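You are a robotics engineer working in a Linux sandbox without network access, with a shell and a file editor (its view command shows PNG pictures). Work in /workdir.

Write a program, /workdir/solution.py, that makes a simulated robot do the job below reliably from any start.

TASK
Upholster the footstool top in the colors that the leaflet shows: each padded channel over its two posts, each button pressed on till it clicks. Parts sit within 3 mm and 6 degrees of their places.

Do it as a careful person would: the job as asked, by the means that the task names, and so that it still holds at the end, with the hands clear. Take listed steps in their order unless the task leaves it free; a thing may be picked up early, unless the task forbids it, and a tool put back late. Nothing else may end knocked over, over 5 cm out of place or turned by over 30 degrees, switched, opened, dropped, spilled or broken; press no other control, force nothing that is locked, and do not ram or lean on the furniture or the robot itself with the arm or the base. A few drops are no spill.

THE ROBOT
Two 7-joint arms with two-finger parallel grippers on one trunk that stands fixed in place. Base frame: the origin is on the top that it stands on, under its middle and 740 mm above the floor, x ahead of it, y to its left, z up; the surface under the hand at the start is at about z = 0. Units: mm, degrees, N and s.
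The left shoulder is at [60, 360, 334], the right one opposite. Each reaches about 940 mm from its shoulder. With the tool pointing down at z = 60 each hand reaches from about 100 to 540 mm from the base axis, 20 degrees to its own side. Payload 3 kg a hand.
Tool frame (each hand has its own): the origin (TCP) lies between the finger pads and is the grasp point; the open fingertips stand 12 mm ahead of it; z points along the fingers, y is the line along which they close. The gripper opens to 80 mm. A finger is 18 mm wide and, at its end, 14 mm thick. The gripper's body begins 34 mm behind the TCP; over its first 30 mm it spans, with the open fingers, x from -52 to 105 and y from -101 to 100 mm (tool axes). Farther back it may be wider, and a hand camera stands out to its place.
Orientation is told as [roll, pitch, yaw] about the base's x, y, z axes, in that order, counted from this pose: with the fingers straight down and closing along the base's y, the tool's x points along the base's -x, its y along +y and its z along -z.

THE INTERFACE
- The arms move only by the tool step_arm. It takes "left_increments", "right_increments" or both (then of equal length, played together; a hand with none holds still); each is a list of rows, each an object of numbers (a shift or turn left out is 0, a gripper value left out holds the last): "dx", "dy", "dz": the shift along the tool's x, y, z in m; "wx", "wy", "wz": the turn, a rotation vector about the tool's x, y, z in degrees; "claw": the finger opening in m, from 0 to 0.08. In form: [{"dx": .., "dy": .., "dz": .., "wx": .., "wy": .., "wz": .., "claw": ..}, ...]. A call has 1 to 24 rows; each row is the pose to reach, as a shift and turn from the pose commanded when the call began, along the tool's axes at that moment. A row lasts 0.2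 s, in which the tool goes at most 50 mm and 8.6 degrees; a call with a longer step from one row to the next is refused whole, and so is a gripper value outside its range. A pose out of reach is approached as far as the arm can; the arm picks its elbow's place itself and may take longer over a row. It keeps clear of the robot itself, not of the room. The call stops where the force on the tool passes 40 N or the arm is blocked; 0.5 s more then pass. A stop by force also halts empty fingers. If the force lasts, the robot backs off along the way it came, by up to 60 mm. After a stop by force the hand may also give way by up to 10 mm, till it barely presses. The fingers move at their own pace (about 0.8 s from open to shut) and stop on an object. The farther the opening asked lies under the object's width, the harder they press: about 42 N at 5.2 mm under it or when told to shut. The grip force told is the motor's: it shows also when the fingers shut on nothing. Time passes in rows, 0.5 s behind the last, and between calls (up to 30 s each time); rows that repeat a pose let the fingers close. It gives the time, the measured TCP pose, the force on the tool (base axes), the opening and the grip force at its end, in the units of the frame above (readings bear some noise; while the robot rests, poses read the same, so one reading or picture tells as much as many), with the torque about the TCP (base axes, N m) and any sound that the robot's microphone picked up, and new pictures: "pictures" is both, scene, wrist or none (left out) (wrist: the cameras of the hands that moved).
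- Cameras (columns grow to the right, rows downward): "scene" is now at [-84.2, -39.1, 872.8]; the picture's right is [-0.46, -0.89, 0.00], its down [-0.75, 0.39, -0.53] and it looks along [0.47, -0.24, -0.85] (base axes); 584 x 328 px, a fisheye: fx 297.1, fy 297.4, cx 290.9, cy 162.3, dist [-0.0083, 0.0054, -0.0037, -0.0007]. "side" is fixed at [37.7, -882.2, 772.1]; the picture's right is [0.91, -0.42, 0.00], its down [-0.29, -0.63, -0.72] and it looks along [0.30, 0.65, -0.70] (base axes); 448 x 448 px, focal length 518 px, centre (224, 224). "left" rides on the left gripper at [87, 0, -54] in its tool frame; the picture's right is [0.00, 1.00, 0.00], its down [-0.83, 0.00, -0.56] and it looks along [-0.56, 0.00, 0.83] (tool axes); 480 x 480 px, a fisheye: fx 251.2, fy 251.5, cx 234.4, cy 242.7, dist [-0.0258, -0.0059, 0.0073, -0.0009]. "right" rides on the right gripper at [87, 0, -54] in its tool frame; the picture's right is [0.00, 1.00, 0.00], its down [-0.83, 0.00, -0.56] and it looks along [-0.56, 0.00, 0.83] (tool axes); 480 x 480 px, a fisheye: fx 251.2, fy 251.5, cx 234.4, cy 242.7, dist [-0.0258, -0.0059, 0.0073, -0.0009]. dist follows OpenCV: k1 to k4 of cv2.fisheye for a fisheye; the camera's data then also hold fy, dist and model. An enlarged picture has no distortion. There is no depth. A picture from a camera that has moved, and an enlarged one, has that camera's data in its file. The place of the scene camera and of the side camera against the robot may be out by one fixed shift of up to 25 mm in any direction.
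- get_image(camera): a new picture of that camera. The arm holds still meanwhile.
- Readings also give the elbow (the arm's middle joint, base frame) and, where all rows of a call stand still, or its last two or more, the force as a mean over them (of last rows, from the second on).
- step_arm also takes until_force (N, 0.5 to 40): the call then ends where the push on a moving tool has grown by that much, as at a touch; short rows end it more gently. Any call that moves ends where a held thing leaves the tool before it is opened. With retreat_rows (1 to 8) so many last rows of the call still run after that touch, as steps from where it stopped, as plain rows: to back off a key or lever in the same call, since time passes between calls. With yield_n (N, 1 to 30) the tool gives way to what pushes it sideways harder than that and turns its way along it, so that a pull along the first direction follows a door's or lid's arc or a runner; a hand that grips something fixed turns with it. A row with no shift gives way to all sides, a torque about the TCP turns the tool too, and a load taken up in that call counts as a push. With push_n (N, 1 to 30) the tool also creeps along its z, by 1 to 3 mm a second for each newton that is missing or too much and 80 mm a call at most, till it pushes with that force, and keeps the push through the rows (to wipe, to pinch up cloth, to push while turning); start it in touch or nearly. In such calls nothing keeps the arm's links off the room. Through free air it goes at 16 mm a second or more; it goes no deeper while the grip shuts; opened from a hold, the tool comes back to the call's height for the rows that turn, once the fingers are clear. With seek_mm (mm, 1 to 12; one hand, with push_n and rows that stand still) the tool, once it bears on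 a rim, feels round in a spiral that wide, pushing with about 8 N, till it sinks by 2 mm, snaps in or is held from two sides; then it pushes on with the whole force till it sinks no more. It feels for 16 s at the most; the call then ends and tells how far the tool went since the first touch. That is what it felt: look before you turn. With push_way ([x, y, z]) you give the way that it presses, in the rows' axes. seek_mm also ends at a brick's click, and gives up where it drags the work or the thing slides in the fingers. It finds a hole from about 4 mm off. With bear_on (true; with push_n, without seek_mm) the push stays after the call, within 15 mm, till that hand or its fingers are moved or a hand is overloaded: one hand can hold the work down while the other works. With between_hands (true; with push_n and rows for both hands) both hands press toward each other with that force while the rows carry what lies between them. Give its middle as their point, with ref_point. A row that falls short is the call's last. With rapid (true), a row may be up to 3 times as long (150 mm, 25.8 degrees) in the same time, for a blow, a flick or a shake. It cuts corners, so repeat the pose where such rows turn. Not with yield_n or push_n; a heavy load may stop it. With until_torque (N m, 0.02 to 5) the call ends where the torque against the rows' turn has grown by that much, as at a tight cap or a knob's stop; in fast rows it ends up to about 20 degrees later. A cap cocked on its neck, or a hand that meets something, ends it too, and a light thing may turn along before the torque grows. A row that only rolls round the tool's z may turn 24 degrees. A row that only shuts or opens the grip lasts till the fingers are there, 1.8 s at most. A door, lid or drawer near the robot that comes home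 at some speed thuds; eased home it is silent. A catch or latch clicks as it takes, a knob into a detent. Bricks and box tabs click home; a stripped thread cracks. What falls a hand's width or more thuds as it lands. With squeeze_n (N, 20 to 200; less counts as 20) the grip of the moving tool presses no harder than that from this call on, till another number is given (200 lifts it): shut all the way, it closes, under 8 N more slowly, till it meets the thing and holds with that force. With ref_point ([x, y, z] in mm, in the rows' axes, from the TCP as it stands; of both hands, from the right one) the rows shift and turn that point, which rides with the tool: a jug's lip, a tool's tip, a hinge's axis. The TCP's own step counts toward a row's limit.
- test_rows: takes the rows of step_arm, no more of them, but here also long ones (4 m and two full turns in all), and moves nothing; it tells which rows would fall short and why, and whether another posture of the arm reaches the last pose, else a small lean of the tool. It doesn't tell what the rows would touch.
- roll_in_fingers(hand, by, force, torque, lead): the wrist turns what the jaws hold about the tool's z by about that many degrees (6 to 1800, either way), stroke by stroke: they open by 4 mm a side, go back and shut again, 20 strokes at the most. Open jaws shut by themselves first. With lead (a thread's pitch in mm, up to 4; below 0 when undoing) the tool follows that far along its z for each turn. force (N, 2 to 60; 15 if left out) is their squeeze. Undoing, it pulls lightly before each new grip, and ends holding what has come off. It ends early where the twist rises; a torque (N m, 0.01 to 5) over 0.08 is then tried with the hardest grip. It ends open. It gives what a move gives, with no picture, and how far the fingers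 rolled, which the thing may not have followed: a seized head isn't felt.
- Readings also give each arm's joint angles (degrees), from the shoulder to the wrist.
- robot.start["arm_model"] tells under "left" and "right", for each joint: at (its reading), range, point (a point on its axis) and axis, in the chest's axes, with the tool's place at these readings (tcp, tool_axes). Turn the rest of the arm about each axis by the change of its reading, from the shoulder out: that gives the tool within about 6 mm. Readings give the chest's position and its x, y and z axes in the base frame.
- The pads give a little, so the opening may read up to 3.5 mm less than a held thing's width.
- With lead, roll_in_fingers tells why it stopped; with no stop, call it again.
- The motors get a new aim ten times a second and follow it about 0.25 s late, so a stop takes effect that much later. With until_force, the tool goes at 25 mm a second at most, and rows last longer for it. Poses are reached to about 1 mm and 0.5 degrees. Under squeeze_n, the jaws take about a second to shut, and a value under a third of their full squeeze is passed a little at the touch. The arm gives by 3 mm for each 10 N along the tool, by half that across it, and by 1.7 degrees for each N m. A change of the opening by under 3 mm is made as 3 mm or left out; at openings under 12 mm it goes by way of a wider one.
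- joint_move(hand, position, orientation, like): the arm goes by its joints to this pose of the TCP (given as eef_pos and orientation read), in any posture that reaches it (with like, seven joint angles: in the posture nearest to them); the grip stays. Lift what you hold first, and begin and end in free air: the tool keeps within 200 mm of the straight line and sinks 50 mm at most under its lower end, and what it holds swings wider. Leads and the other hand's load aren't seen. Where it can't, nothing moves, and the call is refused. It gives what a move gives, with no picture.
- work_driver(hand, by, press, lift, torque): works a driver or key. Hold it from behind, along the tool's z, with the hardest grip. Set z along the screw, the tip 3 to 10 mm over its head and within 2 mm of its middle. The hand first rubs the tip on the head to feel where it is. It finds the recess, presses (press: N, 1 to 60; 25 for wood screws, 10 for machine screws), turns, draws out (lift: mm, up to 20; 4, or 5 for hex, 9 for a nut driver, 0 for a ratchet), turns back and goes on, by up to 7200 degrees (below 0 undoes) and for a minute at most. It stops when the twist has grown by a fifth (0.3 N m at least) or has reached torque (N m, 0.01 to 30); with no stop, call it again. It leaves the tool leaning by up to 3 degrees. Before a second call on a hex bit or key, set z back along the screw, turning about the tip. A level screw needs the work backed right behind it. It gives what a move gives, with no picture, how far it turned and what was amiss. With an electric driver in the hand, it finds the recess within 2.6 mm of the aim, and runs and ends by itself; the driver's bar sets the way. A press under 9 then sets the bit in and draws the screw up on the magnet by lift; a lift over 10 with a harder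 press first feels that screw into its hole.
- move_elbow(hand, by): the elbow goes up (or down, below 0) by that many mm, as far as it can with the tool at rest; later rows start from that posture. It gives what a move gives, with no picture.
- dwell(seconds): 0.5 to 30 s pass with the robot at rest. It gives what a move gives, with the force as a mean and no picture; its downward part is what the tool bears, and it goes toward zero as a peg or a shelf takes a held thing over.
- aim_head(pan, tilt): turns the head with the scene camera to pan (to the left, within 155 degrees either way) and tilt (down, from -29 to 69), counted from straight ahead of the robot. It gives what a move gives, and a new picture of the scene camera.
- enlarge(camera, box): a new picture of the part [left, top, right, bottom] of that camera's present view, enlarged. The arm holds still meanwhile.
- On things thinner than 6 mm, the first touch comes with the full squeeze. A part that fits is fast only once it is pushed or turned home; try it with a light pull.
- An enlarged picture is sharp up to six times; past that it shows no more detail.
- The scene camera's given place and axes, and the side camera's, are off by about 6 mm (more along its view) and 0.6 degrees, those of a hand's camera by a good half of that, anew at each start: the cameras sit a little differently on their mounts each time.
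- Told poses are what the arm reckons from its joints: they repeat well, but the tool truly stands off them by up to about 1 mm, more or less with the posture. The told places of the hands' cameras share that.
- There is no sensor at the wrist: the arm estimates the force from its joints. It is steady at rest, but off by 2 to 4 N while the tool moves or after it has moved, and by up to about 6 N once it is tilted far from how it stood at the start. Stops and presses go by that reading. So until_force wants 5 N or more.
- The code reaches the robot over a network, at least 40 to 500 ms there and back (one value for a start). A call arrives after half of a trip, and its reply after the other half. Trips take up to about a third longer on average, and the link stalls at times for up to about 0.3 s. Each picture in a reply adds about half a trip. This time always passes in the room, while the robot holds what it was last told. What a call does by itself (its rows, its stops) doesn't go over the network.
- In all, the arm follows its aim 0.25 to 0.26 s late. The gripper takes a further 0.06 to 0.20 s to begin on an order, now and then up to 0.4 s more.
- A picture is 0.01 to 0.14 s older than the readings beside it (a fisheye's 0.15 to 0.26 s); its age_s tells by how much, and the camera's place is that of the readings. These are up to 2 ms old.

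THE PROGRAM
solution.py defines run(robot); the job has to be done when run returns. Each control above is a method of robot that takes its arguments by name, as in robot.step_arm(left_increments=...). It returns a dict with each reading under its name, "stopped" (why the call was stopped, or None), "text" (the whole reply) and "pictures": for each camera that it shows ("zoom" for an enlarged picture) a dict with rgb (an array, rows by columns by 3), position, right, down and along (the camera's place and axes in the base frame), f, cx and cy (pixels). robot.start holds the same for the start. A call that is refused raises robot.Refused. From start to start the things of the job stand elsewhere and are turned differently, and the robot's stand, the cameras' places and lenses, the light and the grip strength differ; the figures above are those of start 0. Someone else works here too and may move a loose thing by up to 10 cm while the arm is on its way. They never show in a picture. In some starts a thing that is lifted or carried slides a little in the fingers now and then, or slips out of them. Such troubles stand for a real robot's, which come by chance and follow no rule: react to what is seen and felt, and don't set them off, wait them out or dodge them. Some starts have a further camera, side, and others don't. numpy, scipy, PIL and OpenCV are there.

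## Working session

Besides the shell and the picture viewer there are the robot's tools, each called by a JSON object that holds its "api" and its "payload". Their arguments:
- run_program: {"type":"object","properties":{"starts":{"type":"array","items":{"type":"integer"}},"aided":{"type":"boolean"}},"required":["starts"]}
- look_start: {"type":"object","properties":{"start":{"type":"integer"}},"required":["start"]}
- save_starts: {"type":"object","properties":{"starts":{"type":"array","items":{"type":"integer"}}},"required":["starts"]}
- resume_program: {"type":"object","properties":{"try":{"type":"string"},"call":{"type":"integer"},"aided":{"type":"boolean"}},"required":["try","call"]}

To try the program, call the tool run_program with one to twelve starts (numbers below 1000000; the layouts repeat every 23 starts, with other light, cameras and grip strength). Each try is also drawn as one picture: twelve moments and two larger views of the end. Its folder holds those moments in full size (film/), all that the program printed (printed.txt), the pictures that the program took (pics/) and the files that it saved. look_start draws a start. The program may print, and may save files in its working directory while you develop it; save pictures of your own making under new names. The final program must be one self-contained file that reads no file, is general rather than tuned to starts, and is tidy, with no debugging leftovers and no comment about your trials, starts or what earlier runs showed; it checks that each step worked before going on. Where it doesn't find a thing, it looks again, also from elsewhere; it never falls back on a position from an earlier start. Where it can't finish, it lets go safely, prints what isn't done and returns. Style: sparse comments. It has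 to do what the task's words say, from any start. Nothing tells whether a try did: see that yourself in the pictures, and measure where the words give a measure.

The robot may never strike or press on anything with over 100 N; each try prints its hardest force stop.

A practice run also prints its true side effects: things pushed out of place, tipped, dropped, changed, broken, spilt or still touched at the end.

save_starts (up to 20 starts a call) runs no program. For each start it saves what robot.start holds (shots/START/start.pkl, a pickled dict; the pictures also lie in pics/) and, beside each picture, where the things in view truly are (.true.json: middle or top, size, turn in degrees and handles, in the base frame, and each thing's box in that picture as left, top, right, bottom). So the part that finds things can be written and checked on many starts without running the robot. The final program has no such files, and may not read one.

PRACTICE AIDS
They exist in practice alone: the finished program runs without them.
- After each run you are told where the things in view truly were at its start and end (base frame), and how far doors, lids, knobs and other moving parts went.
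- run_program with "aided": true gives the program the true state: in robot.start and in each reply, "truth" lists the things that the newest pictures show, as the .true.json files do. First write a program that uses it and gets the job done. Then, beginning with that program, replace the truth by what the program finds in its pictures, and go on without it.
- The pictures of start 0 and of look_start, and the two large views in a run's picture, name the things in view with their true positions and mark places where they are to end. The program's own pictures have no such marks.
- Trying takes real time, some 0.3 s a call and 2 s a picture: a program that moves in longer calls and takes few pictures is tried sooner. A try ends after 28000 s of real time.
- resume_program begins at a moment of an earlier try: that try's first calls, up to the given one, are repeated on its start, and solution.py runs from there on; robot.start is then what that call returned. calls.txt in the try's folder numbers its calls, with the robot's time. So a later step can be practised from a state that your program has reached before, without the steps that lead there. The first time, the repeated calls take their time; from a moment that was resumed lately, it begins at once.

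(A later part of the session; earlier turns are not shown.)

```bash
cd /workdir && cat src/f_job.py | sed -n 341,660p
```

```text
    def approach(self, arm, way, opening):
        self.leave(arm)
        if abs(self.rig.width(arm) - opening) > 1.5:
            self.rig.jaws(arm, opening)
        self.enter(arm, way)

    def grasp(self, arm, part, way, widths, short):
        """From the gate down to the part; shuts the fingers on it."""
        rig, opening = self.rig, self.rig.width(arm)
        arm.way_out = [way.near, way.gate]
        rig.move(arm, way.near, way.goal, step=5, until_force=9)
        if np.linalg.norm((rig.pose(arm) - way.goal)[:3, 3]) > short:
            self.barred.append((arm, way.goal))
            raise Trouble(f'the hand does not get down to the {part}')
        rig.jaws(arm, 0)
        if not widths[0] < rig.width(arm) < widths[1]:
            rig.jaws(arm, opening)
            raise Trouble(f'the grip on the {part} is wrong')

    def pick(self, arm, part, grip, way):
        rig, planned = self.rig, part.pose
        self.approach(arm, way, grip.opening)
        for reach in (14, 6):
            self.sight(arm, part, reach)
            near, goal = (part.pose @ inverse(planned) @ T for T in (way.near, way.goal))
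            slack = self.space(arm, taking=part).hand(np.array([near, goal]), CLOSE).min()
            if slack < -1 or apart(goal, way.goal) > 25:
                raise Trouble(f'the {part} calls for another approach')
            arm.way_out = [way.gate]
            if reach > 6:
                rig.move(arm, near, step=12, hold=2)
        self.grasp(arm, part, replace(way, near=near, goal=goal), SIZE[part.kind][0] + np.array([-4.3, 1.7]), 2.5)
        self.bench.take(part)
        in_hand = inverse(rig.pose(arm)) @ part.pose
        arm.held = grip.load(part.colour)
        arm.held.pose[[0, 2], 3] = in_hand[[0, 2], 3]
        self.check_load(arm, rig.view(arm))
        self.leave(arm)

    def plan_rescue(self, part):
        """The arm, the way and the opening for taking a stray part so that it can be set down more upright."""
        goals, drawbacks, widths = holds(part)
        loads = [Part(part.kind, part.colour, inverse(goal) @ part.pose) for goal in goals]
        riding = self.arms[0].riding(OPENING[part.kind])
        drawbacks, options = drawbacks + [uprighting(load, riding)[0].min() for load in loads], []
        for arm, opening in itertools.product(self.arms, (76, 66, 48) if part.kind == 'channel' else (40, 33)):
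            costs = drawbacks + ramp(opening - widths, 14, 6) + .25 * is_parked(self.rig.angles(arm))
            tight = self.space(arm, part.pose[:3, 3], opening, taking=part).squeeze(goals)
            options += [(costs[k] + tight[k], costs[k], k, arm, opening)
                        for k in np.flatnonzero(np.isfinite(tight) & (opening - widths > 6))]
        best, limit, tried = None, 60, set()
        for least, cost, k, arm, opening in sorted(options, key=lambda option: option[0]):
            key = arm.name, *np.round(goals[k][:3, :3].ravel(), 2), *np.round(goals[k][:2, 3] / 20)
            if least + .3 < limit and key not in tried and len(tried) < (60 if best else 400):
                tried.add(key)
                way = self.way(arm, goals[k:k + 1], loads[k], opening, limit - cost, 45, taking=part)
                if way:
                    best, limit = (arm, way, opening), cost + way.cost
        return best

    def rescue(self, part):
        """Takes a stray part up and lays it on the mat, as nearly upright as one move gets it."""
        rig, bench = self.rig, self.bench
        plan = self.plan_rescue(part)
        if not plan:
            bench.upset(part)
            raise Trouble(f'no hand gets at the {part}')
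        arm, way, opening = plan
        self.approach(arm, way, opening)
        bench.upset(part)
        self.grasp(arm, part, way, (26, 62) if part.kind == 'channel' else (21, 29), 3.5)
        bench.strays.remove(part)
        part.pose, arm.held = inverse(rig.pose(arm)) @ part.pose, part
        part.pose[1, 3] -= centred(part.kind, part.pose)[1, 3]
        rig.move(arm, way.near, step=6, hold=0, until_force=22)
        if np.linalg.norm((rig.pose(arm) - way.near)[:3, 3]) > 8:
            self.barred.append((arm, way.goal))
            bench.upset(self.release(arm))
            raise Trouble(f'the {part} is caught')
        bench.upset(self.set_down(arm))

    def release(self, arm):
        part = self.rig.unhand(arm)
        self.rig.jaws(arm, self.rig.width(arm) + 9)
        return part

    def landing(self, arm, takers):
        """The best way to lay the held part on the mat, and its pose there; with takers, for one of them."""
        held, opening = arm.held, self.rig.width(arm) + 9
        spots = self.bench.free_spots(held.kind, self.rig.pose(arm)[:3, 3])
        best, limit = None, 50
        for extra, tipped in [(0, frame())] if takers else releases(held, arm.riding(opening)):
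            for rank, spot in enumerate(spots):
                cost = extra + rank / 6
                if cost + 1 > limit:
                    break
                way = self.way(arm, tool_goals(spot, held, tipped), held, opening, limit - cost, 25 if takers else 45)
                if way and takers:
                    cost += min((least - takers[0][0] + onward.cost for least, taker, grip in takers if (
                        onward := self.way(taker, tool_goals(spot, grip.load()), grip.load(), grip.opening))), default=99)
                if way and cost + way.cost < limit:
                    best, limit = (way, spot), cost + way.cost
        return best

    def set_down(self, arm, takers=()):
        """Lays the held part on the mat, and gives it."""
        rig = self.rig
        for _ in range(4):
            landing = self.landing(arm, takers)
            if not landing:
                self.scout()
                continue
            way, spot = landing
            self.enter(arm, way)
            self.look(arm)
            if distances(self.bench.work() + self.bench.loose(), replace(arm.held, pose=spot).balls()[:, :3]).min() > 22:
                arm.way_out = [way.near, way.gate]
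                above = way.near if takers else shifted(way.goal, (0, 0, 20))
                rig.move(arm, way.near, above, step=12, hold=0)
                rig.move(arm, shifted(way.goal, (0, 0, -1)), step=3, until_force=7)
                part = self.release(arm)
                part.pose = levelled(part.pose) if takers else spot
                self.leave(arm)
                return part
        raise Trouble(f'there is no room to lay the {arm.held} down')

    def fetch(self, kind, colour, seat):
        """Takes such a part in a grip that suits the seat; gives the arm."""
        for _ in range(3):
            parts, takers = self.locate(kind, colour), self.takers(kind, seat)
            if not takers:
                self.barred.clear()
                raise Trouble(f'no hand gets the {colour} {kind} to its place')
            part, plan = next(((p, plan) for p in parts if (plan := self.plan(p, seat, takers[0][0] + 1.5))), (None, None))
            if not plan:
                self.scout()
                raise Trouble(f'no hand gets at the {colour} {kind}')
            arm, grip, way, direct = plan
            self.pick(arm, part, grip, way)
            if direct:
                return arm
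            self.bench.parts.append(self.set_down(arm, takers))
        raise Trouble(f'no grip on the {colour} {kind} suits its place')

    def line_up(self, arm, seat, height):
        """Brings the held part over the seat, by sight; gives the tool's pose for the seat."""
        rig, bench, views = self.rig, self.bench, []
        for _ in range(5):
            views.append(rig.view(arm))
            self.check_load(arm, views[-1])
            bench.board_moved = not bench.track(views[-2:])
            if bench.board_moved and len(views) > 1:
                raise Trouble('the posts are not where they were')
            aim = bench.board @ seat @ inverse(arm.held.pose)
            hover = shifted(aim, (0, 0, height - seat[2, 3]))
            if np.linalg.norm((hover - rig.pose(arm))[:3, 3]) < 2.5 and not bench.board_moved:
                return aim
            if self.space(arm, placing=True).hand(np.array([hover, aim]), CLOSE).min() < -2:
                raise Trouble('the board calls for another approach')
            arm.way_out = [shifted(aim, (0, 0, 70))]
            rig.move(arm, hover, step=12, hold=2)
        raise Trouble(f'the {arm.held} does not settle over its place')

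    def lower(self, arm, aim, enough):
        """Lowers the held part till it bears on something; tells whether its underside got down to that height."""
        rig, last = self.rig, np.inf
        for force in (7, 9, 12, 15):
            now = rig.pose(arm)
            start = shifted(aim, (0, 0, now[2, 3] - aim[2, 3])) if force == 7 else now
            rig.move(arm, start, shifted(start, (0, 0, aim[2, 3] - 1 - start[2, 3])), step=3, until_force=force)
            height = (rig.pose(arm) @ arm.held.pose)[2, 3]
            if height < enough or height > last - .4:
                break
            last = height
        return height < enough

    def thread(self, arm, seat):
        """Lowers the held part onto its posts and lets go; gives it."""
        rig, bench, held = self.rig, self.bench, arm.held
        way = self.way(arm, tool_goals(bench.board @ seat, held), held, OPENING[held.kind], placing=True)
        if not way:
            raise Trouble(f'the {held} cannot be brought to its place in this grip')
        self.enter(arm, way)
        seat = seat @ frame(yaw=yaw_of(inverse(bench.board) @ way.goal @ held.pose))
        height, threaded = (TIP_Z + 8, 38) if held.kind == 'channel' else (TIP_Z + 24, 46.5)
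        for miss in (0, 2, -2, 4, -4):
            aim = self.line_up(arm, seat, height)
            aim = shifted(aim, miss * (aim @ held.pose)[:3, 1])
            arm.way_out = [shifted(aim, (0, 0, 70))]
            rig.move(arm, shifted(aim, (0, 0, TIP_Z + 6 - seat[2, 3])), step=8, hold=0)
            if self.lower(arm, aim, threaded):
                return self.release(arm)
            rig.move(arm, shifted(aim, (0, 0, height - seat[2, 3])), step=10, hold=2)
        raise Trouble(f'the {held} does not go on')

    def press(self, arm, top, force):
        """Presses on the point with shut fingers; gives the height at which they stopped."""
        rig = self.rig
        lowest = np.array([(x, 0, FINGERTIP) for x in (-9, 9)])
        goal = rig.pose(arm)
        goal[:3, 3] = top - (0, 0, apply(goal, lowest)[:, 2].min() - goal[2, 3])
        rig.move(arm, shifted(rig.pose(arm), (0, 0, goal[2, 3] + 10 - rig.pose(arm)[2, 3])), step=10, hold=0)
        if rig.width(arm) > 3:
            rig.jaws(arm, 0)
        arm.way_out = [shifted(goal, (0, 0, 50))]
        rig.move(arm, shifted(goal, (0, 0, 6)), step=10, hold=0)
        rig.move(arm, shifted(goal, (0, 0, -4 - force / 3)), step=1.5, hold=0, until_force=force)
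        return apply(rig.pose(arm), lowest)[:, 2].min()


class Job(Handler):
    def lay_channel(self, slot):
        bench, colour = self.bench, self.design['channel'][slot]
        seat = bench.seat('channel', slot)
        arm = self.fetch('channel', colour, seat)
        part = self.thread(arm, seat)
        bench.channels[slot] = colour
        self.leave(arm)
        view = self.look(arm)
        bench.board_moved = not bench.track([view])
        if find_tips(view, levelled(bench.board), {2 * slot: True, 2 * slot + 1: True}, 5)[1]:
            bench.channels[slot] = None
            bench.upset(part)
            raise Trouble(f'the posts do not show in the {part}')

    def fit_button(self, post):
        bench, colour = self.bench, self.design['button'][post]
        seat = bench.seat('button', post)
        arm = self.fetch('button', colour, seat)
        clicks = self.rig.clicks
        part = self.thread(arm, seat)
        for force in (7, 12, 20, 30):
            self.press(arm, apply(bench.board @ seat, (0, 0, SIZE['button'][2])), force)
            if self.rig.clicks > clicks:
                bench.buttons[post] = colour
                return self.leave(arm)
        bench.upset(part)
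        raise Trouble(f'the {part} does not click')

    def settle(self, part):
        """A stray part is no longer one if it lies upright on the mat or is home on its posts."""
        bench = self.bench
        fitted = bench.channels if part.kind == 'channel' else bench.buttons
        home = part.kind == 'channel' or self.rig.clicks > sum(map(bool, fitted))
        for number, colour in enumerate(self.design[part.kind]):
            if home and colour == part.colour and part.distance(bench.board @ bench.seat(part.kind, number)) < 6:
                fitted[number] = colour
                return bench.strays.remove(part)
        if part.distance(levelled(part.pose)) < 5.5:
            part.pose, part.score = levelled(part.pose), 2.
            bench.strays.remove(part)
            bench.parts.append(part)

    def let_go(self):
        for arm in self.arms:
            self.leave(arm)
            if arm.held:
                self.bench.upset(self.set_down(arm))

    def recover(self):
        """Empties the hands, and gets every stray part upright onto the mat."""
        bench = self.bench
        self.costs = {}
        self.let_go()
        while bench.strays:
            part = min(bench.strays, key=lambda p: p.score)
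            if part.score and part.rescues >= 8:
                raise Trouble(f'the {part} cannot be set upright')
            if part.score:
                part.rescues += 1
                self.rescue(part)
            elif self.examine(part):
                self.settle(part)
            else:
                bench.strays.remove(part)
                bench.suspect(part.pose[:3, 3])
        if bench.board_moved:
            self.refind_board()

    def persist(self, step, tries):
        for _ in range(tries):
            try:
                return step()
            except Slipped as slip:
                print(slip)
                self.bench.upset(slip.part)
            except Trouble as trouble:
                print(trouble)

    def fit(self, kind, number):
        self.recover()
        if kind == 'channel' and not self.bench.channels[number]:
            self.lay_channel(number)
        if kind == 'button' and not self.bench.buttons[number]:
            self.fit_button(number)

    def undone(self):
        return [(kind, number) for kind, fitted in (('channel', self.bench.channels), ('button', self.bench.buttons))
                for number, colour in enumerate(fitted) if not colour]

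    def withdraw(self):
        self.let_go()
        for arm in self.arms:
            self.go(arm, PARKED[0])

    def work(self):
        self.persist(self.get_bearings, 3)
        for tries in (6, 6, 6) if self.design else ():
            for kind, number in self.undone():
                if kind == 'channel' or all(self.bench.channels):
                    self.persist(lambda: self.fit(kind, number), tries)
        self.persist(self.withdraw, 4)


def run(robot):
    job = Job(robot)
    job.work()
    undone = [f'{kind} {number + 1}' for kind, number in job.undone()]
    print('Not done: ' + ', '.join(undone) if undone else 'The footstool top is upholstered.')
```

```bash
cd /workdir && cat src/c_stray.py src/d_rig.py src/e_bench.py
```

```text
def unit(vectors):
    return vectors / (np.linalg.norm(vectors, axis=-1, keepdims=True) + 1e-9)


def ring(radius, z, every=3):
    return np.c_[radius * COMPASS[::every], np.full(len(COMPASS) // every, z)]


HULL = {'channel': SHAPE['channel'], 'button': np.r_[SHAPE['button'], ring(11.5, .3, 1)]}
SKIN = {'channel': np.r_[SHAPE['channel'][::3], grid((-22, 0, 22), (-45, -15, 15, 45), 2).reshape(-1, 3),
                         grid((-24, 24), (-45, -15, 15, 45), 20).reshape(-1, 3), grid([0], (-45, 0, 45), 31)[:, 0]],
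        'button': HULL['button'][::7]}
# Points on the faces, their outward normals, and whether they are of metal.
FACES = {'channel': [(grid((-14, 14), np.linspace(-70, 70, 6), z).reshape(-1, 3), (0, 0, n), False)
                     for z, n in ((31, 1), (0, -1))]
         + [(grid([27 * n], np.linspace(-66, 66, 7), 15).reshape(-1, 3), (n, 0, 0), False) for n in (-1, 1)],
         'button': [(np.r_[ring(7, 14), ring(2, 14, 6)], (0, 0, 1), False), (ring(13, 6, 2), ring(1, 0, 2), False),
                    (ring(8, 0), (0, 0, -1), True), (ring(.1, 4, 8), (0, 0, -1), False)]}
# Middles of round marks, the radii inside and outside their edges, the way they face, and whether there is an edge.
MARKS = {'channel': [((0, y, z), radii, n, True) for y in EYELETS for z, n in ((29.1, 1), (-1.3, -1))
                     for radii in ((5.8, 8.8), (1.5, 11))],
         'button': [((0, 0, 0), (1.5, 6.5), -1, True), ((0, 0, 14), (1.5, 6.5), 1, False)]}


def silhouettes(view, kind, poses, count):
    """For each pose, pixels spread evenly on the part's outline; and the outward normals there."""
    points = carried(poses, HULL[kind]) - view.eye
    along = unit(points.mean(1))
    right = unit(np.cross(view.pose[:3, 1], along))
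    flat = points.astype(np.float32) @ np.stack([right, np.cross(along, right), along], -1).astype(np.float32)
    flat = flat[..., :2] / flat[..., 2:]
    rows, outermost = np.arange(len(poses))[:, None], (COMPASS.astype(np.float32) @ flat.transpose(0, 2, 1)).argmax(-1)
    corners, flat = points[rows, outermost], flat[rows, outermost]
    lengths = np.linalg.norm(np.roll(flat, -1, 1) - flat, axis=-1) + 1e-9
    ends = lengths.cumsum(1)
    marks = ends[:, -1:] * (np.arange(count) + .5) / count
    leg = (marks[..., None] > ends[:, None]).sum(-1)
    back = ((ends[rows, leg] - marks) / lengths[rows, leg])[..., None]
    pixels = view.project(view.eye + back * corners[rows, leg] + (1 - back) * corners[rows, (leg + 1) % len(COMPASS)])
    return pixels, unit(np.roll(pixels, -1, 1) - np.roll(pixels, 1, 1))[..., ::-1] * (1, -1)


def contrast(a, b):
    step = np.linalg.norm(a - b, axis=-1)
    return step / (step + .06)


def likeness(view, kind, colour, poses, blur=1.):
    """For each pose, how well the part's outline, faces and marks agree with the picture."""
    pixels, normals = silhouettes(view, kind, poses, 40 if kind == 'channel' else 20)
    tones, eyes = cv2.GaussianBlur(view.tones, (0, 0), .6 * blur), carried(inverse(poses), view.eye[None])
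    deep, inner, outer = (at_pixels(tones, pixels + side * blur * normals) for side in (-2.6, -1, 1))
    shown = at_pixels(view.clear, pixels)
    edges = np.log(np.maximum(contrast(inner, outer) - .3 * contrast(deep, inner), 0) + .05)
    edges = np.exp(((edges * shown).sum(1) - 1.5) / (shown.sum(1) + .5))
    cloth, area = 0, 1e-3
    for points, normal, metal in FACES[kind]:
        world = carried(poses, points)
        weights = np.maximum(0, (unit(eyes - points) * normal).sum(-1) - .1) * view.sample(view.clear, world)
        cloth = cloth + (weights * view.sample(view.like('metal' if metal else colour), world)).sum(1)
        area = area + weights.sum(1)
    marks, facing = .15, .3
    for middle, radii, side, sharp in MARKS[kind]:
        edge = contrast(*(view.sample(tones, carried(poses, middle + ring(r, 0))) for r in radii))
        weight = np.maximum(0, side * unit(eyes[:, 0] - middle)[:, 2] - .3)
        marks, facing = marks + weight * (edge if sharp else .75 - edge).mean(1), facing + weight
    return edges * (.25 + .75 * cloth / area) * (.5 + marks / facing)


def centred(kind, poses, sign=1):
    """From the frames of the underside to those of the middle; or back."""
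    return poses @ frame((0, 0, sign * SIZE[kind][2] / 2))


def likely_places(views, kind, colour, spot, reach, blocks):
    """Frames in which a patch of the part's size and colour stands out."""
    step, levels = (3, (9, 23, 37, 54)) if kind == 'button' else (9, (18, 32, 46, 60, 74))
    ticks = np.arange(-reach, reach, step)
    spots = np.concatenate([grid(ticks + spot[0], ticks + spot[1], z) for z in levels])
    cloths = [view.clear * np.maximum(view.like(colour), view.like('metal') * (kind == 'button')) for view in views]
    spots = spots[np.mean([view.sample(cv2.blur(cloth, (5, 5)), spots) for view, cloth in zip(views, cloths)], 0) > .45]
    if not len(spots):
        return []
    gaps = np.concatenate([distances(blocks, chunk).min(1) for chunk in np.array_split(spots, 1 + len(spots) // 4000)])
    spots = spots[(gaps > 4) & (np.minimum(gaps, spots[:, 2]) < (18 if kind == 'button' else 60))]
    if kind == 'button':
        inner, outer, turns = np.r_[ring(5, 0, 4), [(0, 0, 0)]], ring(19, 0, 2), [frame()]
    else:
        inner, outer = grid((-11, 11), (-68, -22, 22, 68)).reshape(-1, 3), outline(40, 100, 0, 4) * (1, .9, 1)
        turns = [frame(yaw=yaw, roll=roll) for yaw in range(0, 180, 12) for roll in (0, -25, 25)]
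    poses, scores = [], []
    for turn in turns if len(spots) else ():
        score = 0
        for view, cloth in zip(views, cloths):
            inside, outside = (view.project(spots[:, None] + apply(turn, points)) for points in (inner, outer))
            around = contrast(np.median(at_pixels(view.tones, inside), 1, keepdims=True), at_pixels(view.tones, outside))
            score = score + at_pixels(cloth, inside).mean(1) ** 2 * np.exp(np.log(around + .02).mean(1))
        best = np.argsort(-score)[:3000 // len(turns)]
        poses, scores = poses + [shifted(turn, p) for p in spots[best]], scores + list(score[best])
    chosen = []
    for k in np.argsort(scores)[::-1]:
        marks = apply(poses[k], inner[[0, -1]])
        if len(chosen) < 12 and all(np.abs(marks - apply(T, inner[[0, -1]])).max() > 14 for T in chosen):
            chosen.append(poses[k])
    return chosen


def find_fallen(views, kind, colour, spot, reach, supports, fixtures):
    """The pose of a part that lies anyhow within reach of the spot, and how well it fits."""
    def fit(middles, blur):
        poses = centred(kind, middles, -1)
        seen = np.array([view.sees(middles[:, :3, 3], supports + fixtures) for view in views])
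        fits = np.array([likeness(view, kind, colour, poses, blur) for view in views])
        points = carried(poses, SKIN[kind])
        gaps = np.minimum(distances(supports, points).min(-1), points[..., 2])
        sunk = np.maximum(0, -2 - np.minimum(gaps, distances(fixtures, points).min(-1))).mean(1)
        tipping = np.abs(np.degrees(np.arccos(poses[:, 2, 2:3].clip(-1, 1))) - (0, 90, 101, 180)).min(1)
        odd = .1 * sunk + .015 * np.maximum(0, gaps.min(1) - .5) + (kind == 'button') * .06 * tipping / (tipping + 15)
        return (fits * seen).sum(0) / np.maximum(seen.sum(0), .8 * len(views)) - odd

    if kind == 'button':
        turns = [frame(), frame(roll=180)] + [frame(yaw=yaw, roll=roll) for yaw in range(0, 360, 45) for roll in (35, 90)]
        spread = np.array([2, 2, 3, 14, 14, 0])
    else:
        turns, spread = [frame(pitch=roll) for roll in range(0, 360, 30)], np.array([4, 7, 5, 5, 12, 4])
    places = likely_places(views, kind, colour, spot, reach, supports + fixtures)
    if not places:
        return None, 0
    best = np.array([place @ turn for place in places for turn in turns])
    for share, blur, kept in ([(1, 2.5, 80), (1, 2.5, 50)] + [(.7, 2, 30)] * 3 + [(.4, 1.3, 16)] * 4
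                              + [(.2, 1, 8)] * 4 + [(.1, 1, 3)] * 2):
        count = max(8, 500 // len(best))
        noise = share * spread * rng.standard_normal((len(best), count, 6)) * (rng.random((len(best), count, 6)) < .6)
        noise[:, 0] = 0
        steps = np.tile(np.eye(4), (len(best) * count, 1, 1))
        steps[:, :3, :3] = Rotation.from_rotvec(noise[..., 3:].reshape(-1, 3), degrees=True).as_matrix()
        steps[:, :3, 3] = noise[..., :3].reshape(-1, 3)
        tries = np.repeat(best, count, 0) @ steps
        scores = fit(tries, blur).reshape(len(best), count)
        order = np.argsort(-scores.max(1))[:kept]
        best = tries[order * count + scores.argmax(1)[order]]
    return centred(kind, best[0], -1), scores.max()


@cache
def hold_choices(kind):
    """Poses of the tool about a part's middle; their drawbacks, and how far the fingers reach below the middle."""
    if kind == 'channel':
        choices = ((0, 180), (0, -12, 12, -24, 24, -35, 35), (0, -12, 15, -25, 30, 45),
                   (0, -25, 25, -45, 45, -64, 64), (10, 4, -2))
    else:
        choices = range(0, 360, 15), [0], (0, -12, 12, -22, -29, 25, 38, 50), (0, -4, 4), (8, 4.2, 2, 0)
    choices = np.array(list(itertools.product(*choices)), float)
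    poses = [frame(yaw=turn, pitch=roll) @ tool((0, shift, fingertip_depth(lean) - depth), 90, lean)
             for turn, roll, lean, shift, depth in choices]
    _, roll, lean, shift, depth = choices.T
    off_centre = np.abs(shift) / 50 + (10 - depth) / 7 if kind == 'channel' else np.abs(shift) / 6 + (1 - depth / 8) ** 2 * 2
    return np.array(poses), np.abs(roll) / 25 + np.abs(lean) / 40 + off_centre, depth


def holds(part):
    """Poses of the tool for taking a part that lies anyhow; their drawbacks, and the part's width between the jaws."""
    poses, drawbacks, depth = hold_choices(part.kind)
    middle, hull = centred(part.kind, part.pose), HULL[part.kind] @ part.pose[:3, :3].T
    slope = math.degrees(math.asin(np.clip(middle[2, 1], -1, 1))) * (part.kind == 'channel')
    goals = frame(middle[:3, 3], yaw_of(middle), 0, slope) @ poses
    across = np.abs(goals[:, :3, 1] @ middle[:3, :3])
    askew = np.degrees(np.arcsin(np.minimum(1, across[:, 2] if part.kind == 'button' else across[:, ::2].min(1))))
    fair = (askew < (28 if part.kind == 'button' else 46)) & (depth < middle[2, 3] - part.pose[2, 3] - hull[:, 2].min() - 2.3)
    widths = np.ptp(goals[:, :3, 1] @ hull.T, axis=1)
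    return goals[fair], (drawbacks + askew / (8 if part.kind == 'button' else 14))[fair], widths[fair]


TILTS = [(lean, roll) for lean in range(-100, 101, 5) for roll in (0, -20, 20, -40, 40) if abs(lean) <= 30 or not roll]
TILTED = np.array([frame(pitch=lean, roll=roll) @ DOWN for lean, roll in TILTS])


def uprighting(held, riding):
    """For each of the tool's tilts, the cost of letting the part go on the mat like that; and how far it would drop."""
    up = TILTED[:, 2, :3]
    balls = np.r_[riding, [(0, 0, -200, 62)]]
    spare = np.where((balls[:, 2] > -35), 1, 5)
    lowest = (up @ apply(held.pose, HULL[held.kind]).T).min(1)
    drop = np.maximum(0, lowest - (up @ balls[:, :3].T - balls[:, 3] - spare).min(1))
    left = np.degrees(np.arccos((up @ held.pose[:3, 2]).clip(-1, 1)))
    left = np.minimum(left, 130)
    return left / 30 + (left / 40) ** 2 + 5 * ramp(left, 98, 108) + drop / 3 + np.abs(TILTS) @ (1 / 50, 1 / 20), drop


def releases(held, riding):
    """The best poses at which to let the part go, in the frame where it would come to rest; with their costs."""
    costs, drops = uprighting(held, riding)
    for k in np.argsort(costs)[:6]:
        pose = TILTED[k] @ held.pose
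        pose = inverse(levelled(pose)) @ pose
        hull = apply(pose, HULL[held.kind])
        foot = hull[:, 2].argmin()
        along = HULL[held.kind][foot, 1] - hull[foot, 1] if held.kind == 'channel' else 0
        yield costs[k] - costs.min(), shifted(pose, (0, along, drops[k] - hull[foot, 2]))


class Rig:
    """The robot's controls, with its latest readings."""

    def __init__(self, robot):
        self.robot, self.state = robot, dict(robot.start)
        self.arms = [Arm(name, robot.start) for name in ('left', 'right')]
        self.clicks = 0

    def call(self, control, **arguments):
        reply = getattr(self.robot, control)(**arguments)
        self.state.update(reply)
        self.clicks += any(sound in str(reply.get('heard')) for sound in ('snap', 'click'))
        for arm in self.arms:
            if arm.held and (self.width(arm) < 10 or 'left the tool' in str(reply.get('stopped'))):
                raise Slipped(self.unhand(arm))
        return reply

    def unhand(self, arm):
        """Gives the part that the hand no longer holds, at the pose where it left."""
        part, arm.held = arm.held, None
        part.pose = self.pose(arm) @ part.pose
        return part

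    def other(self, arm):
        return self.arms[arm is self.arms[0]]

    def pose(self, arm):
        return tool_reading(self.state, arm.name)

    def angles(self, arm):
        return np.radians(self.state[arm.name + '_joint angles'])

    def width(self, arm):
        return self.state[arm.name + '_gripper_width']

    def force(self, arm):
        return np.array(self.state[arm.name + '_contact_force'])

    def balls(self, arm):
        riding = arm.riding(self.width(arm), arm.held)
        centres, radii = arm.balls(self.angles(arm)[None], riding)
        centres[0, len(LINK_BALLS):] = carried(self.pose(arm), riding)
        return centres[0], radii

    def rows(self, arm, goals, step, hold=0):
        """Rows for straight legs through the goals."""
        to_tool, last, rows = inverse(self.pose(arm)), np.zeros(6), []
        for goal in goals:
            T = to_tool @ goal
            new = np.r_[T[:3, 3] / 1000, Rotation.from_matrix(T[:3, :3]).as_rotvec(degrees=True)]
            count = max(np.linalg.norm((new - last)[:3]) * 1000 / step, np.linalg.norm((new - last)[3:]) / 7)
            rows += list(np.linspace(last, new, int(count) + 2)[1:])
            last = new
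        return [dict(zip(('dx', 'dy', 'dz', 'wx', 'wy', 'wz'), map(float, row))) for row in rows + [last] * hold]

    def move(self, arm, *goals, step=25., hold=1, opening=None, **options):
        rows = self.rows(arm, goals, step, hold)
        while len(rows) > 24:
            if self.call('step_arm', **{arm.name + '_increments': rows[:16]}, **options)['stopped']:
                return self.state
            goals = goals[-1:]
            rows = self.rows(arm, goals, step, hold)
        if opening is not None:
            rows = [dict(row, claw=opening / 1000) for row in rows]
        return self.call('step_arm', **{arm.name + '_increments': rows}, **options)

    def jaws(self, arm, opening, **options):
        return self.call('step_arm', **{arm.name + '_increments': [{'claw': opening / 1000}]}, **options)

    def reaches(self, arm, *goals):
        reply = self.robot.test_rows(**{arm.name + '_increments': self.rows(arm, goals, 25.)})
        return 'fall short' not in reply['text']

    def follow(self, arm, q, halvings=4):
        """Moves the joints straight to these angles, in pieces where need be; tells whether that was allowed."""
        now = self.angles(arm)
        if is_direct(arm, now, q) and self.hop(arm, q):
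            return True
        return halvings > 0 and all(self.follow(arm, end, halvings - 1) for end in ((now + q) / 2, q))

    def hop(self, arm, q):
        goal = arm.forward(q[None])[0]
        angles = Rotation.from_matrix((goal @ DOWN)[:3, :3]).as_euler('xyz', degrees=True)
        try:
            reply = self.call('joint_move', hand=arm.name, position=goal[:3, 3].tolist(),
                              orientation=angles.tolist(), like=np.degrees(q).tolist())
        except self.robot.Refused:
            return False
        if reply['stopped'] and np.linalg.norm(self.pose(arm)[:3, 3] - goal[:3, 3]) > 10:
            raise Trouble(f'the {arm.name} arm was stopped: {reply["stopped"]}')
        return True

    def seen_from(self, arm, picture, hand, own):
        behind = len(LINK_BALLS) + np.arange(len(CAMERA_BALLS))
        balls = [np.concatenate([np.delete(a, behind, 0), b]) for a, b in zip(own, self.balls(self.other(arm)))]
        return View(picture, arm, hand, balls)

    def preview(self, arm, q):
        """Tells what the camera would have in sight from that posture."""
        centres, radii = arm.balls(q[None], arm.riding(self.width(arm)))
        return self.seen_from(arm, arm.picture, arm.forward(q[None])[0], (centres[0], radii))

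    def view(self, arm):
        picture = self.call('get_image', camera=arm.name)['pictures'][arm.name]
        return self.seen_from(arm, picture, self.pose(arm), self.balls(arm))


class Bench:
    """What is known of the things on the bench."""
    CELLS = grid(np.arange(-270, 900, 30), np.arange(-810, 811, 30), 7).reshape(-1, 3)

    def __init__(self):
        self.leaflet = self.wall = self.board = None
        self.board_moved = False
        self.channels, self.buttons = [None] * len(SLOTS), [None] * len(POSTS)
        self.parts, self.strays = [], []  # upright on the mat; lying anyhow, with no score until they are found
        self.unseen, self.bare = np.ones(len(self.CELLS)), np.zeros(len(self.CELLS), bool)

    def seat(self, kind, number):
        """In the board's frame."""
        x, y = (SLOTS[number], 0) if kind == 'channel' else POSTS[number, :2]
        return frame((x, y, SEAT_Z[kind]))

    def fitted(self):
        """In the board's frame."""
        return [Part(kind, colour, self.seat(kind, number))
                for kind, colours in (('channel', self.channels), ('button', self.buttons))
                for number, colour in enumerate(colours) if colour]

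    def open_posts(self):
        return {k: bool(self.channels[k // 2]) for k, colour in enumerate(self.buttons) if not colour}

    def fixtures(self):
        if self.wall is None:
            return [block(frame(), (1200, 0, 0), (2000, 4000, 750))]
        return leaflet_blocks(self.leaflet) + wall_blocks(self.wall)

    def work(self):
        return [] if self.board is None else board_blocks(self.board) + [p.block(self.board) for p in self.fitted()]

    def loose(self, but=None):
        return [p.block() for p in self.parts + self.strays if p is not but and p.score > .2]

    def unsure(self):
        """The room over the board that a stray part may take up."""
        return [block(self.board, (0, 0, 44), (340, 290, 88))] if any(not p.score for p in self.strays) else []

    def upset(self, part):
        """Notes that the part is somewhere near its pose, lying anyhow."""
        part.score = 0
        self.parts = [p for p in self.parts if p is not part]
        self.strays = [p for p in self.strays if p is not part] + [part]

    def accounted(self, kind, colour):
        """Whether all the parts of that sort are fitted or well seen."""
        known = [p for p in self.fitted() + self.parts if (p.kind, p.colour) == (kind, colour) and p.score > .5]
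        return len(known) >= (1 if kind == 'channel' else 2)

    def solids(self):
        return MAST + FEET + self.fixtures() + [block(self.board, (0, 0, 0), (259, 203, 46))] + [
            p.block(self.board) for p in self.fitted()]

    def track(self, views, reach=6., turn=.5):
        """Corrects the board's pose from its posts; tells whether the views bear it out."""
        board, tips, missing = levelled(self.board), [], []
        for view in views:
            found, lacking = find_tips(view, board, self.open_posts(), reach)
            tips, missing = tips + found, missing + lacking
        errors = np.zeros(0)
        if tips:
            board, errors = fit_board(tips, board, turn, focus=views[-1].tool[:3, 3])
        if 2 * (errors < 1.4).sum() < len(tips) + len(missing) or find_board(views[-1:], self.fitted(), board, 3)[1] < .5:
            return False
        self.board = board
        return True

    def well_seen(self, view, cells):
        near = np.linalg.norm(cells - view.eye, axis=1) < 480
        near[near] = view.sees(cells[near], self.solids())
        return near

    def wanted(self):
        """For each cell, how much a look at it is worth."""
        aside = (apply(inverse(self.leaflet), self.CELLS)[:, :2] + (0, 150)) / (520, 330)
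        return self.unseen * np.exp(-(aside ** 4).sum(1)) * (distances(self.solids(), self.CELLS).min(1) > 5)

    def suspect(self, spot):
        self.unseen += 30 * np.exp(-(np.linalg.norm(self.CELLS[:, :2] - spot[:2], axis=1) / 130) ** 2)

    def lose(self, part):
        self.parts = [p for p in self.parts if p is not part]
        if part.score > .3:
            self.suspect(part.pose[:3, 3])

    def note(self, view):
        solids = self.solids() + [p.block() for p in self.strays if p.score]
        found = [p for p in find_parts(view, solids) if distances(solids, apply(p.pose, (0, 0, 7))).min() > 9]
        for old in list(self.parts):
            new = next((p for p in found if str(p) == str(old) and apart(p.pose, old.pose) < 30), None)
            top = apply(old.pose, grid((-6, 0, 6), (-6, 0, 6), 10).reshape(-1, 3))
            if new:
                found.remove(new)
                if new.score > .7 * old.score or new.score > .5 and apart(new.pose, old.pose) > 10:
                    old.pose, old.score = new.pose, new.score
            elif self.well_seen(view, top).all() and view.sample(view.like('mat'), top).mean() > .9:
                old.score *= .5
                if np.linalg.norm(top[4] - view.eye) < 300 or old.score < .1:
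                    self.lose(old)
        self.parts += found
        seen = self.well_seen(view, self.CELLS)
        self.unseen[seen] *= .15
        seen[seen] = ~blocked(view.eye, self.CELLS[seen], self.loose())
        if seen.any():
            self.bare[seen] = view.sample(view.like('mat'), self.CELLS[seen] * (1, 1, 0)) > .5

    def take(self, part):
        self.parts.remove(part)
        self.bare |= distances([part.block()], self.CELLS)[:, 0] < 25

    def free_spots(self, kind, near):
        """Poses on bare mat with room around them, the handiest first."""
        turns = [frame(yaw=yaw) for yaw in range(0, 180, 30 if kind == 'channel' else 180)]
        poses = np.array([shifted(turn, cell * (1, 1, 0)) for cell in self.CELLS[self.bare] for turn in turns])
        spine = carried(poses, np.array([(0, y, 7) for y in ((0,) if kind == 'button' else (-65, 0, 65))]))
        unknown = KDTree(self.CELLS[~self.bare]).query(spine)[0] + 8
        room = np.minimum(distances(self.solids() + self.loose(), spine).min(-1), unknown).min(1) - SIZE[kind][0] / 2
        middles = poses[:, :3, 3]
        open_air = distances(MAST + FEET + self.fixtures(), middles + (0, 0, 60)).min(1)
        way = np.linalg.norm(middles - near, axis=1) + np.linalg.norm(middles - self.board[:3, 3], axis=1)
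        chosen = []
        for k in np.argsort(way - 12 * np.minimum(room, 50) - 4 * np.minimum(open_air, 200)):
            if room[k] > 12 and len(chosen) < 40 and all(np.abs(spine[k] - spine[j]).max() > 50 for j in chosen):
                chosen.append(k)
        return poses[chosen]
```

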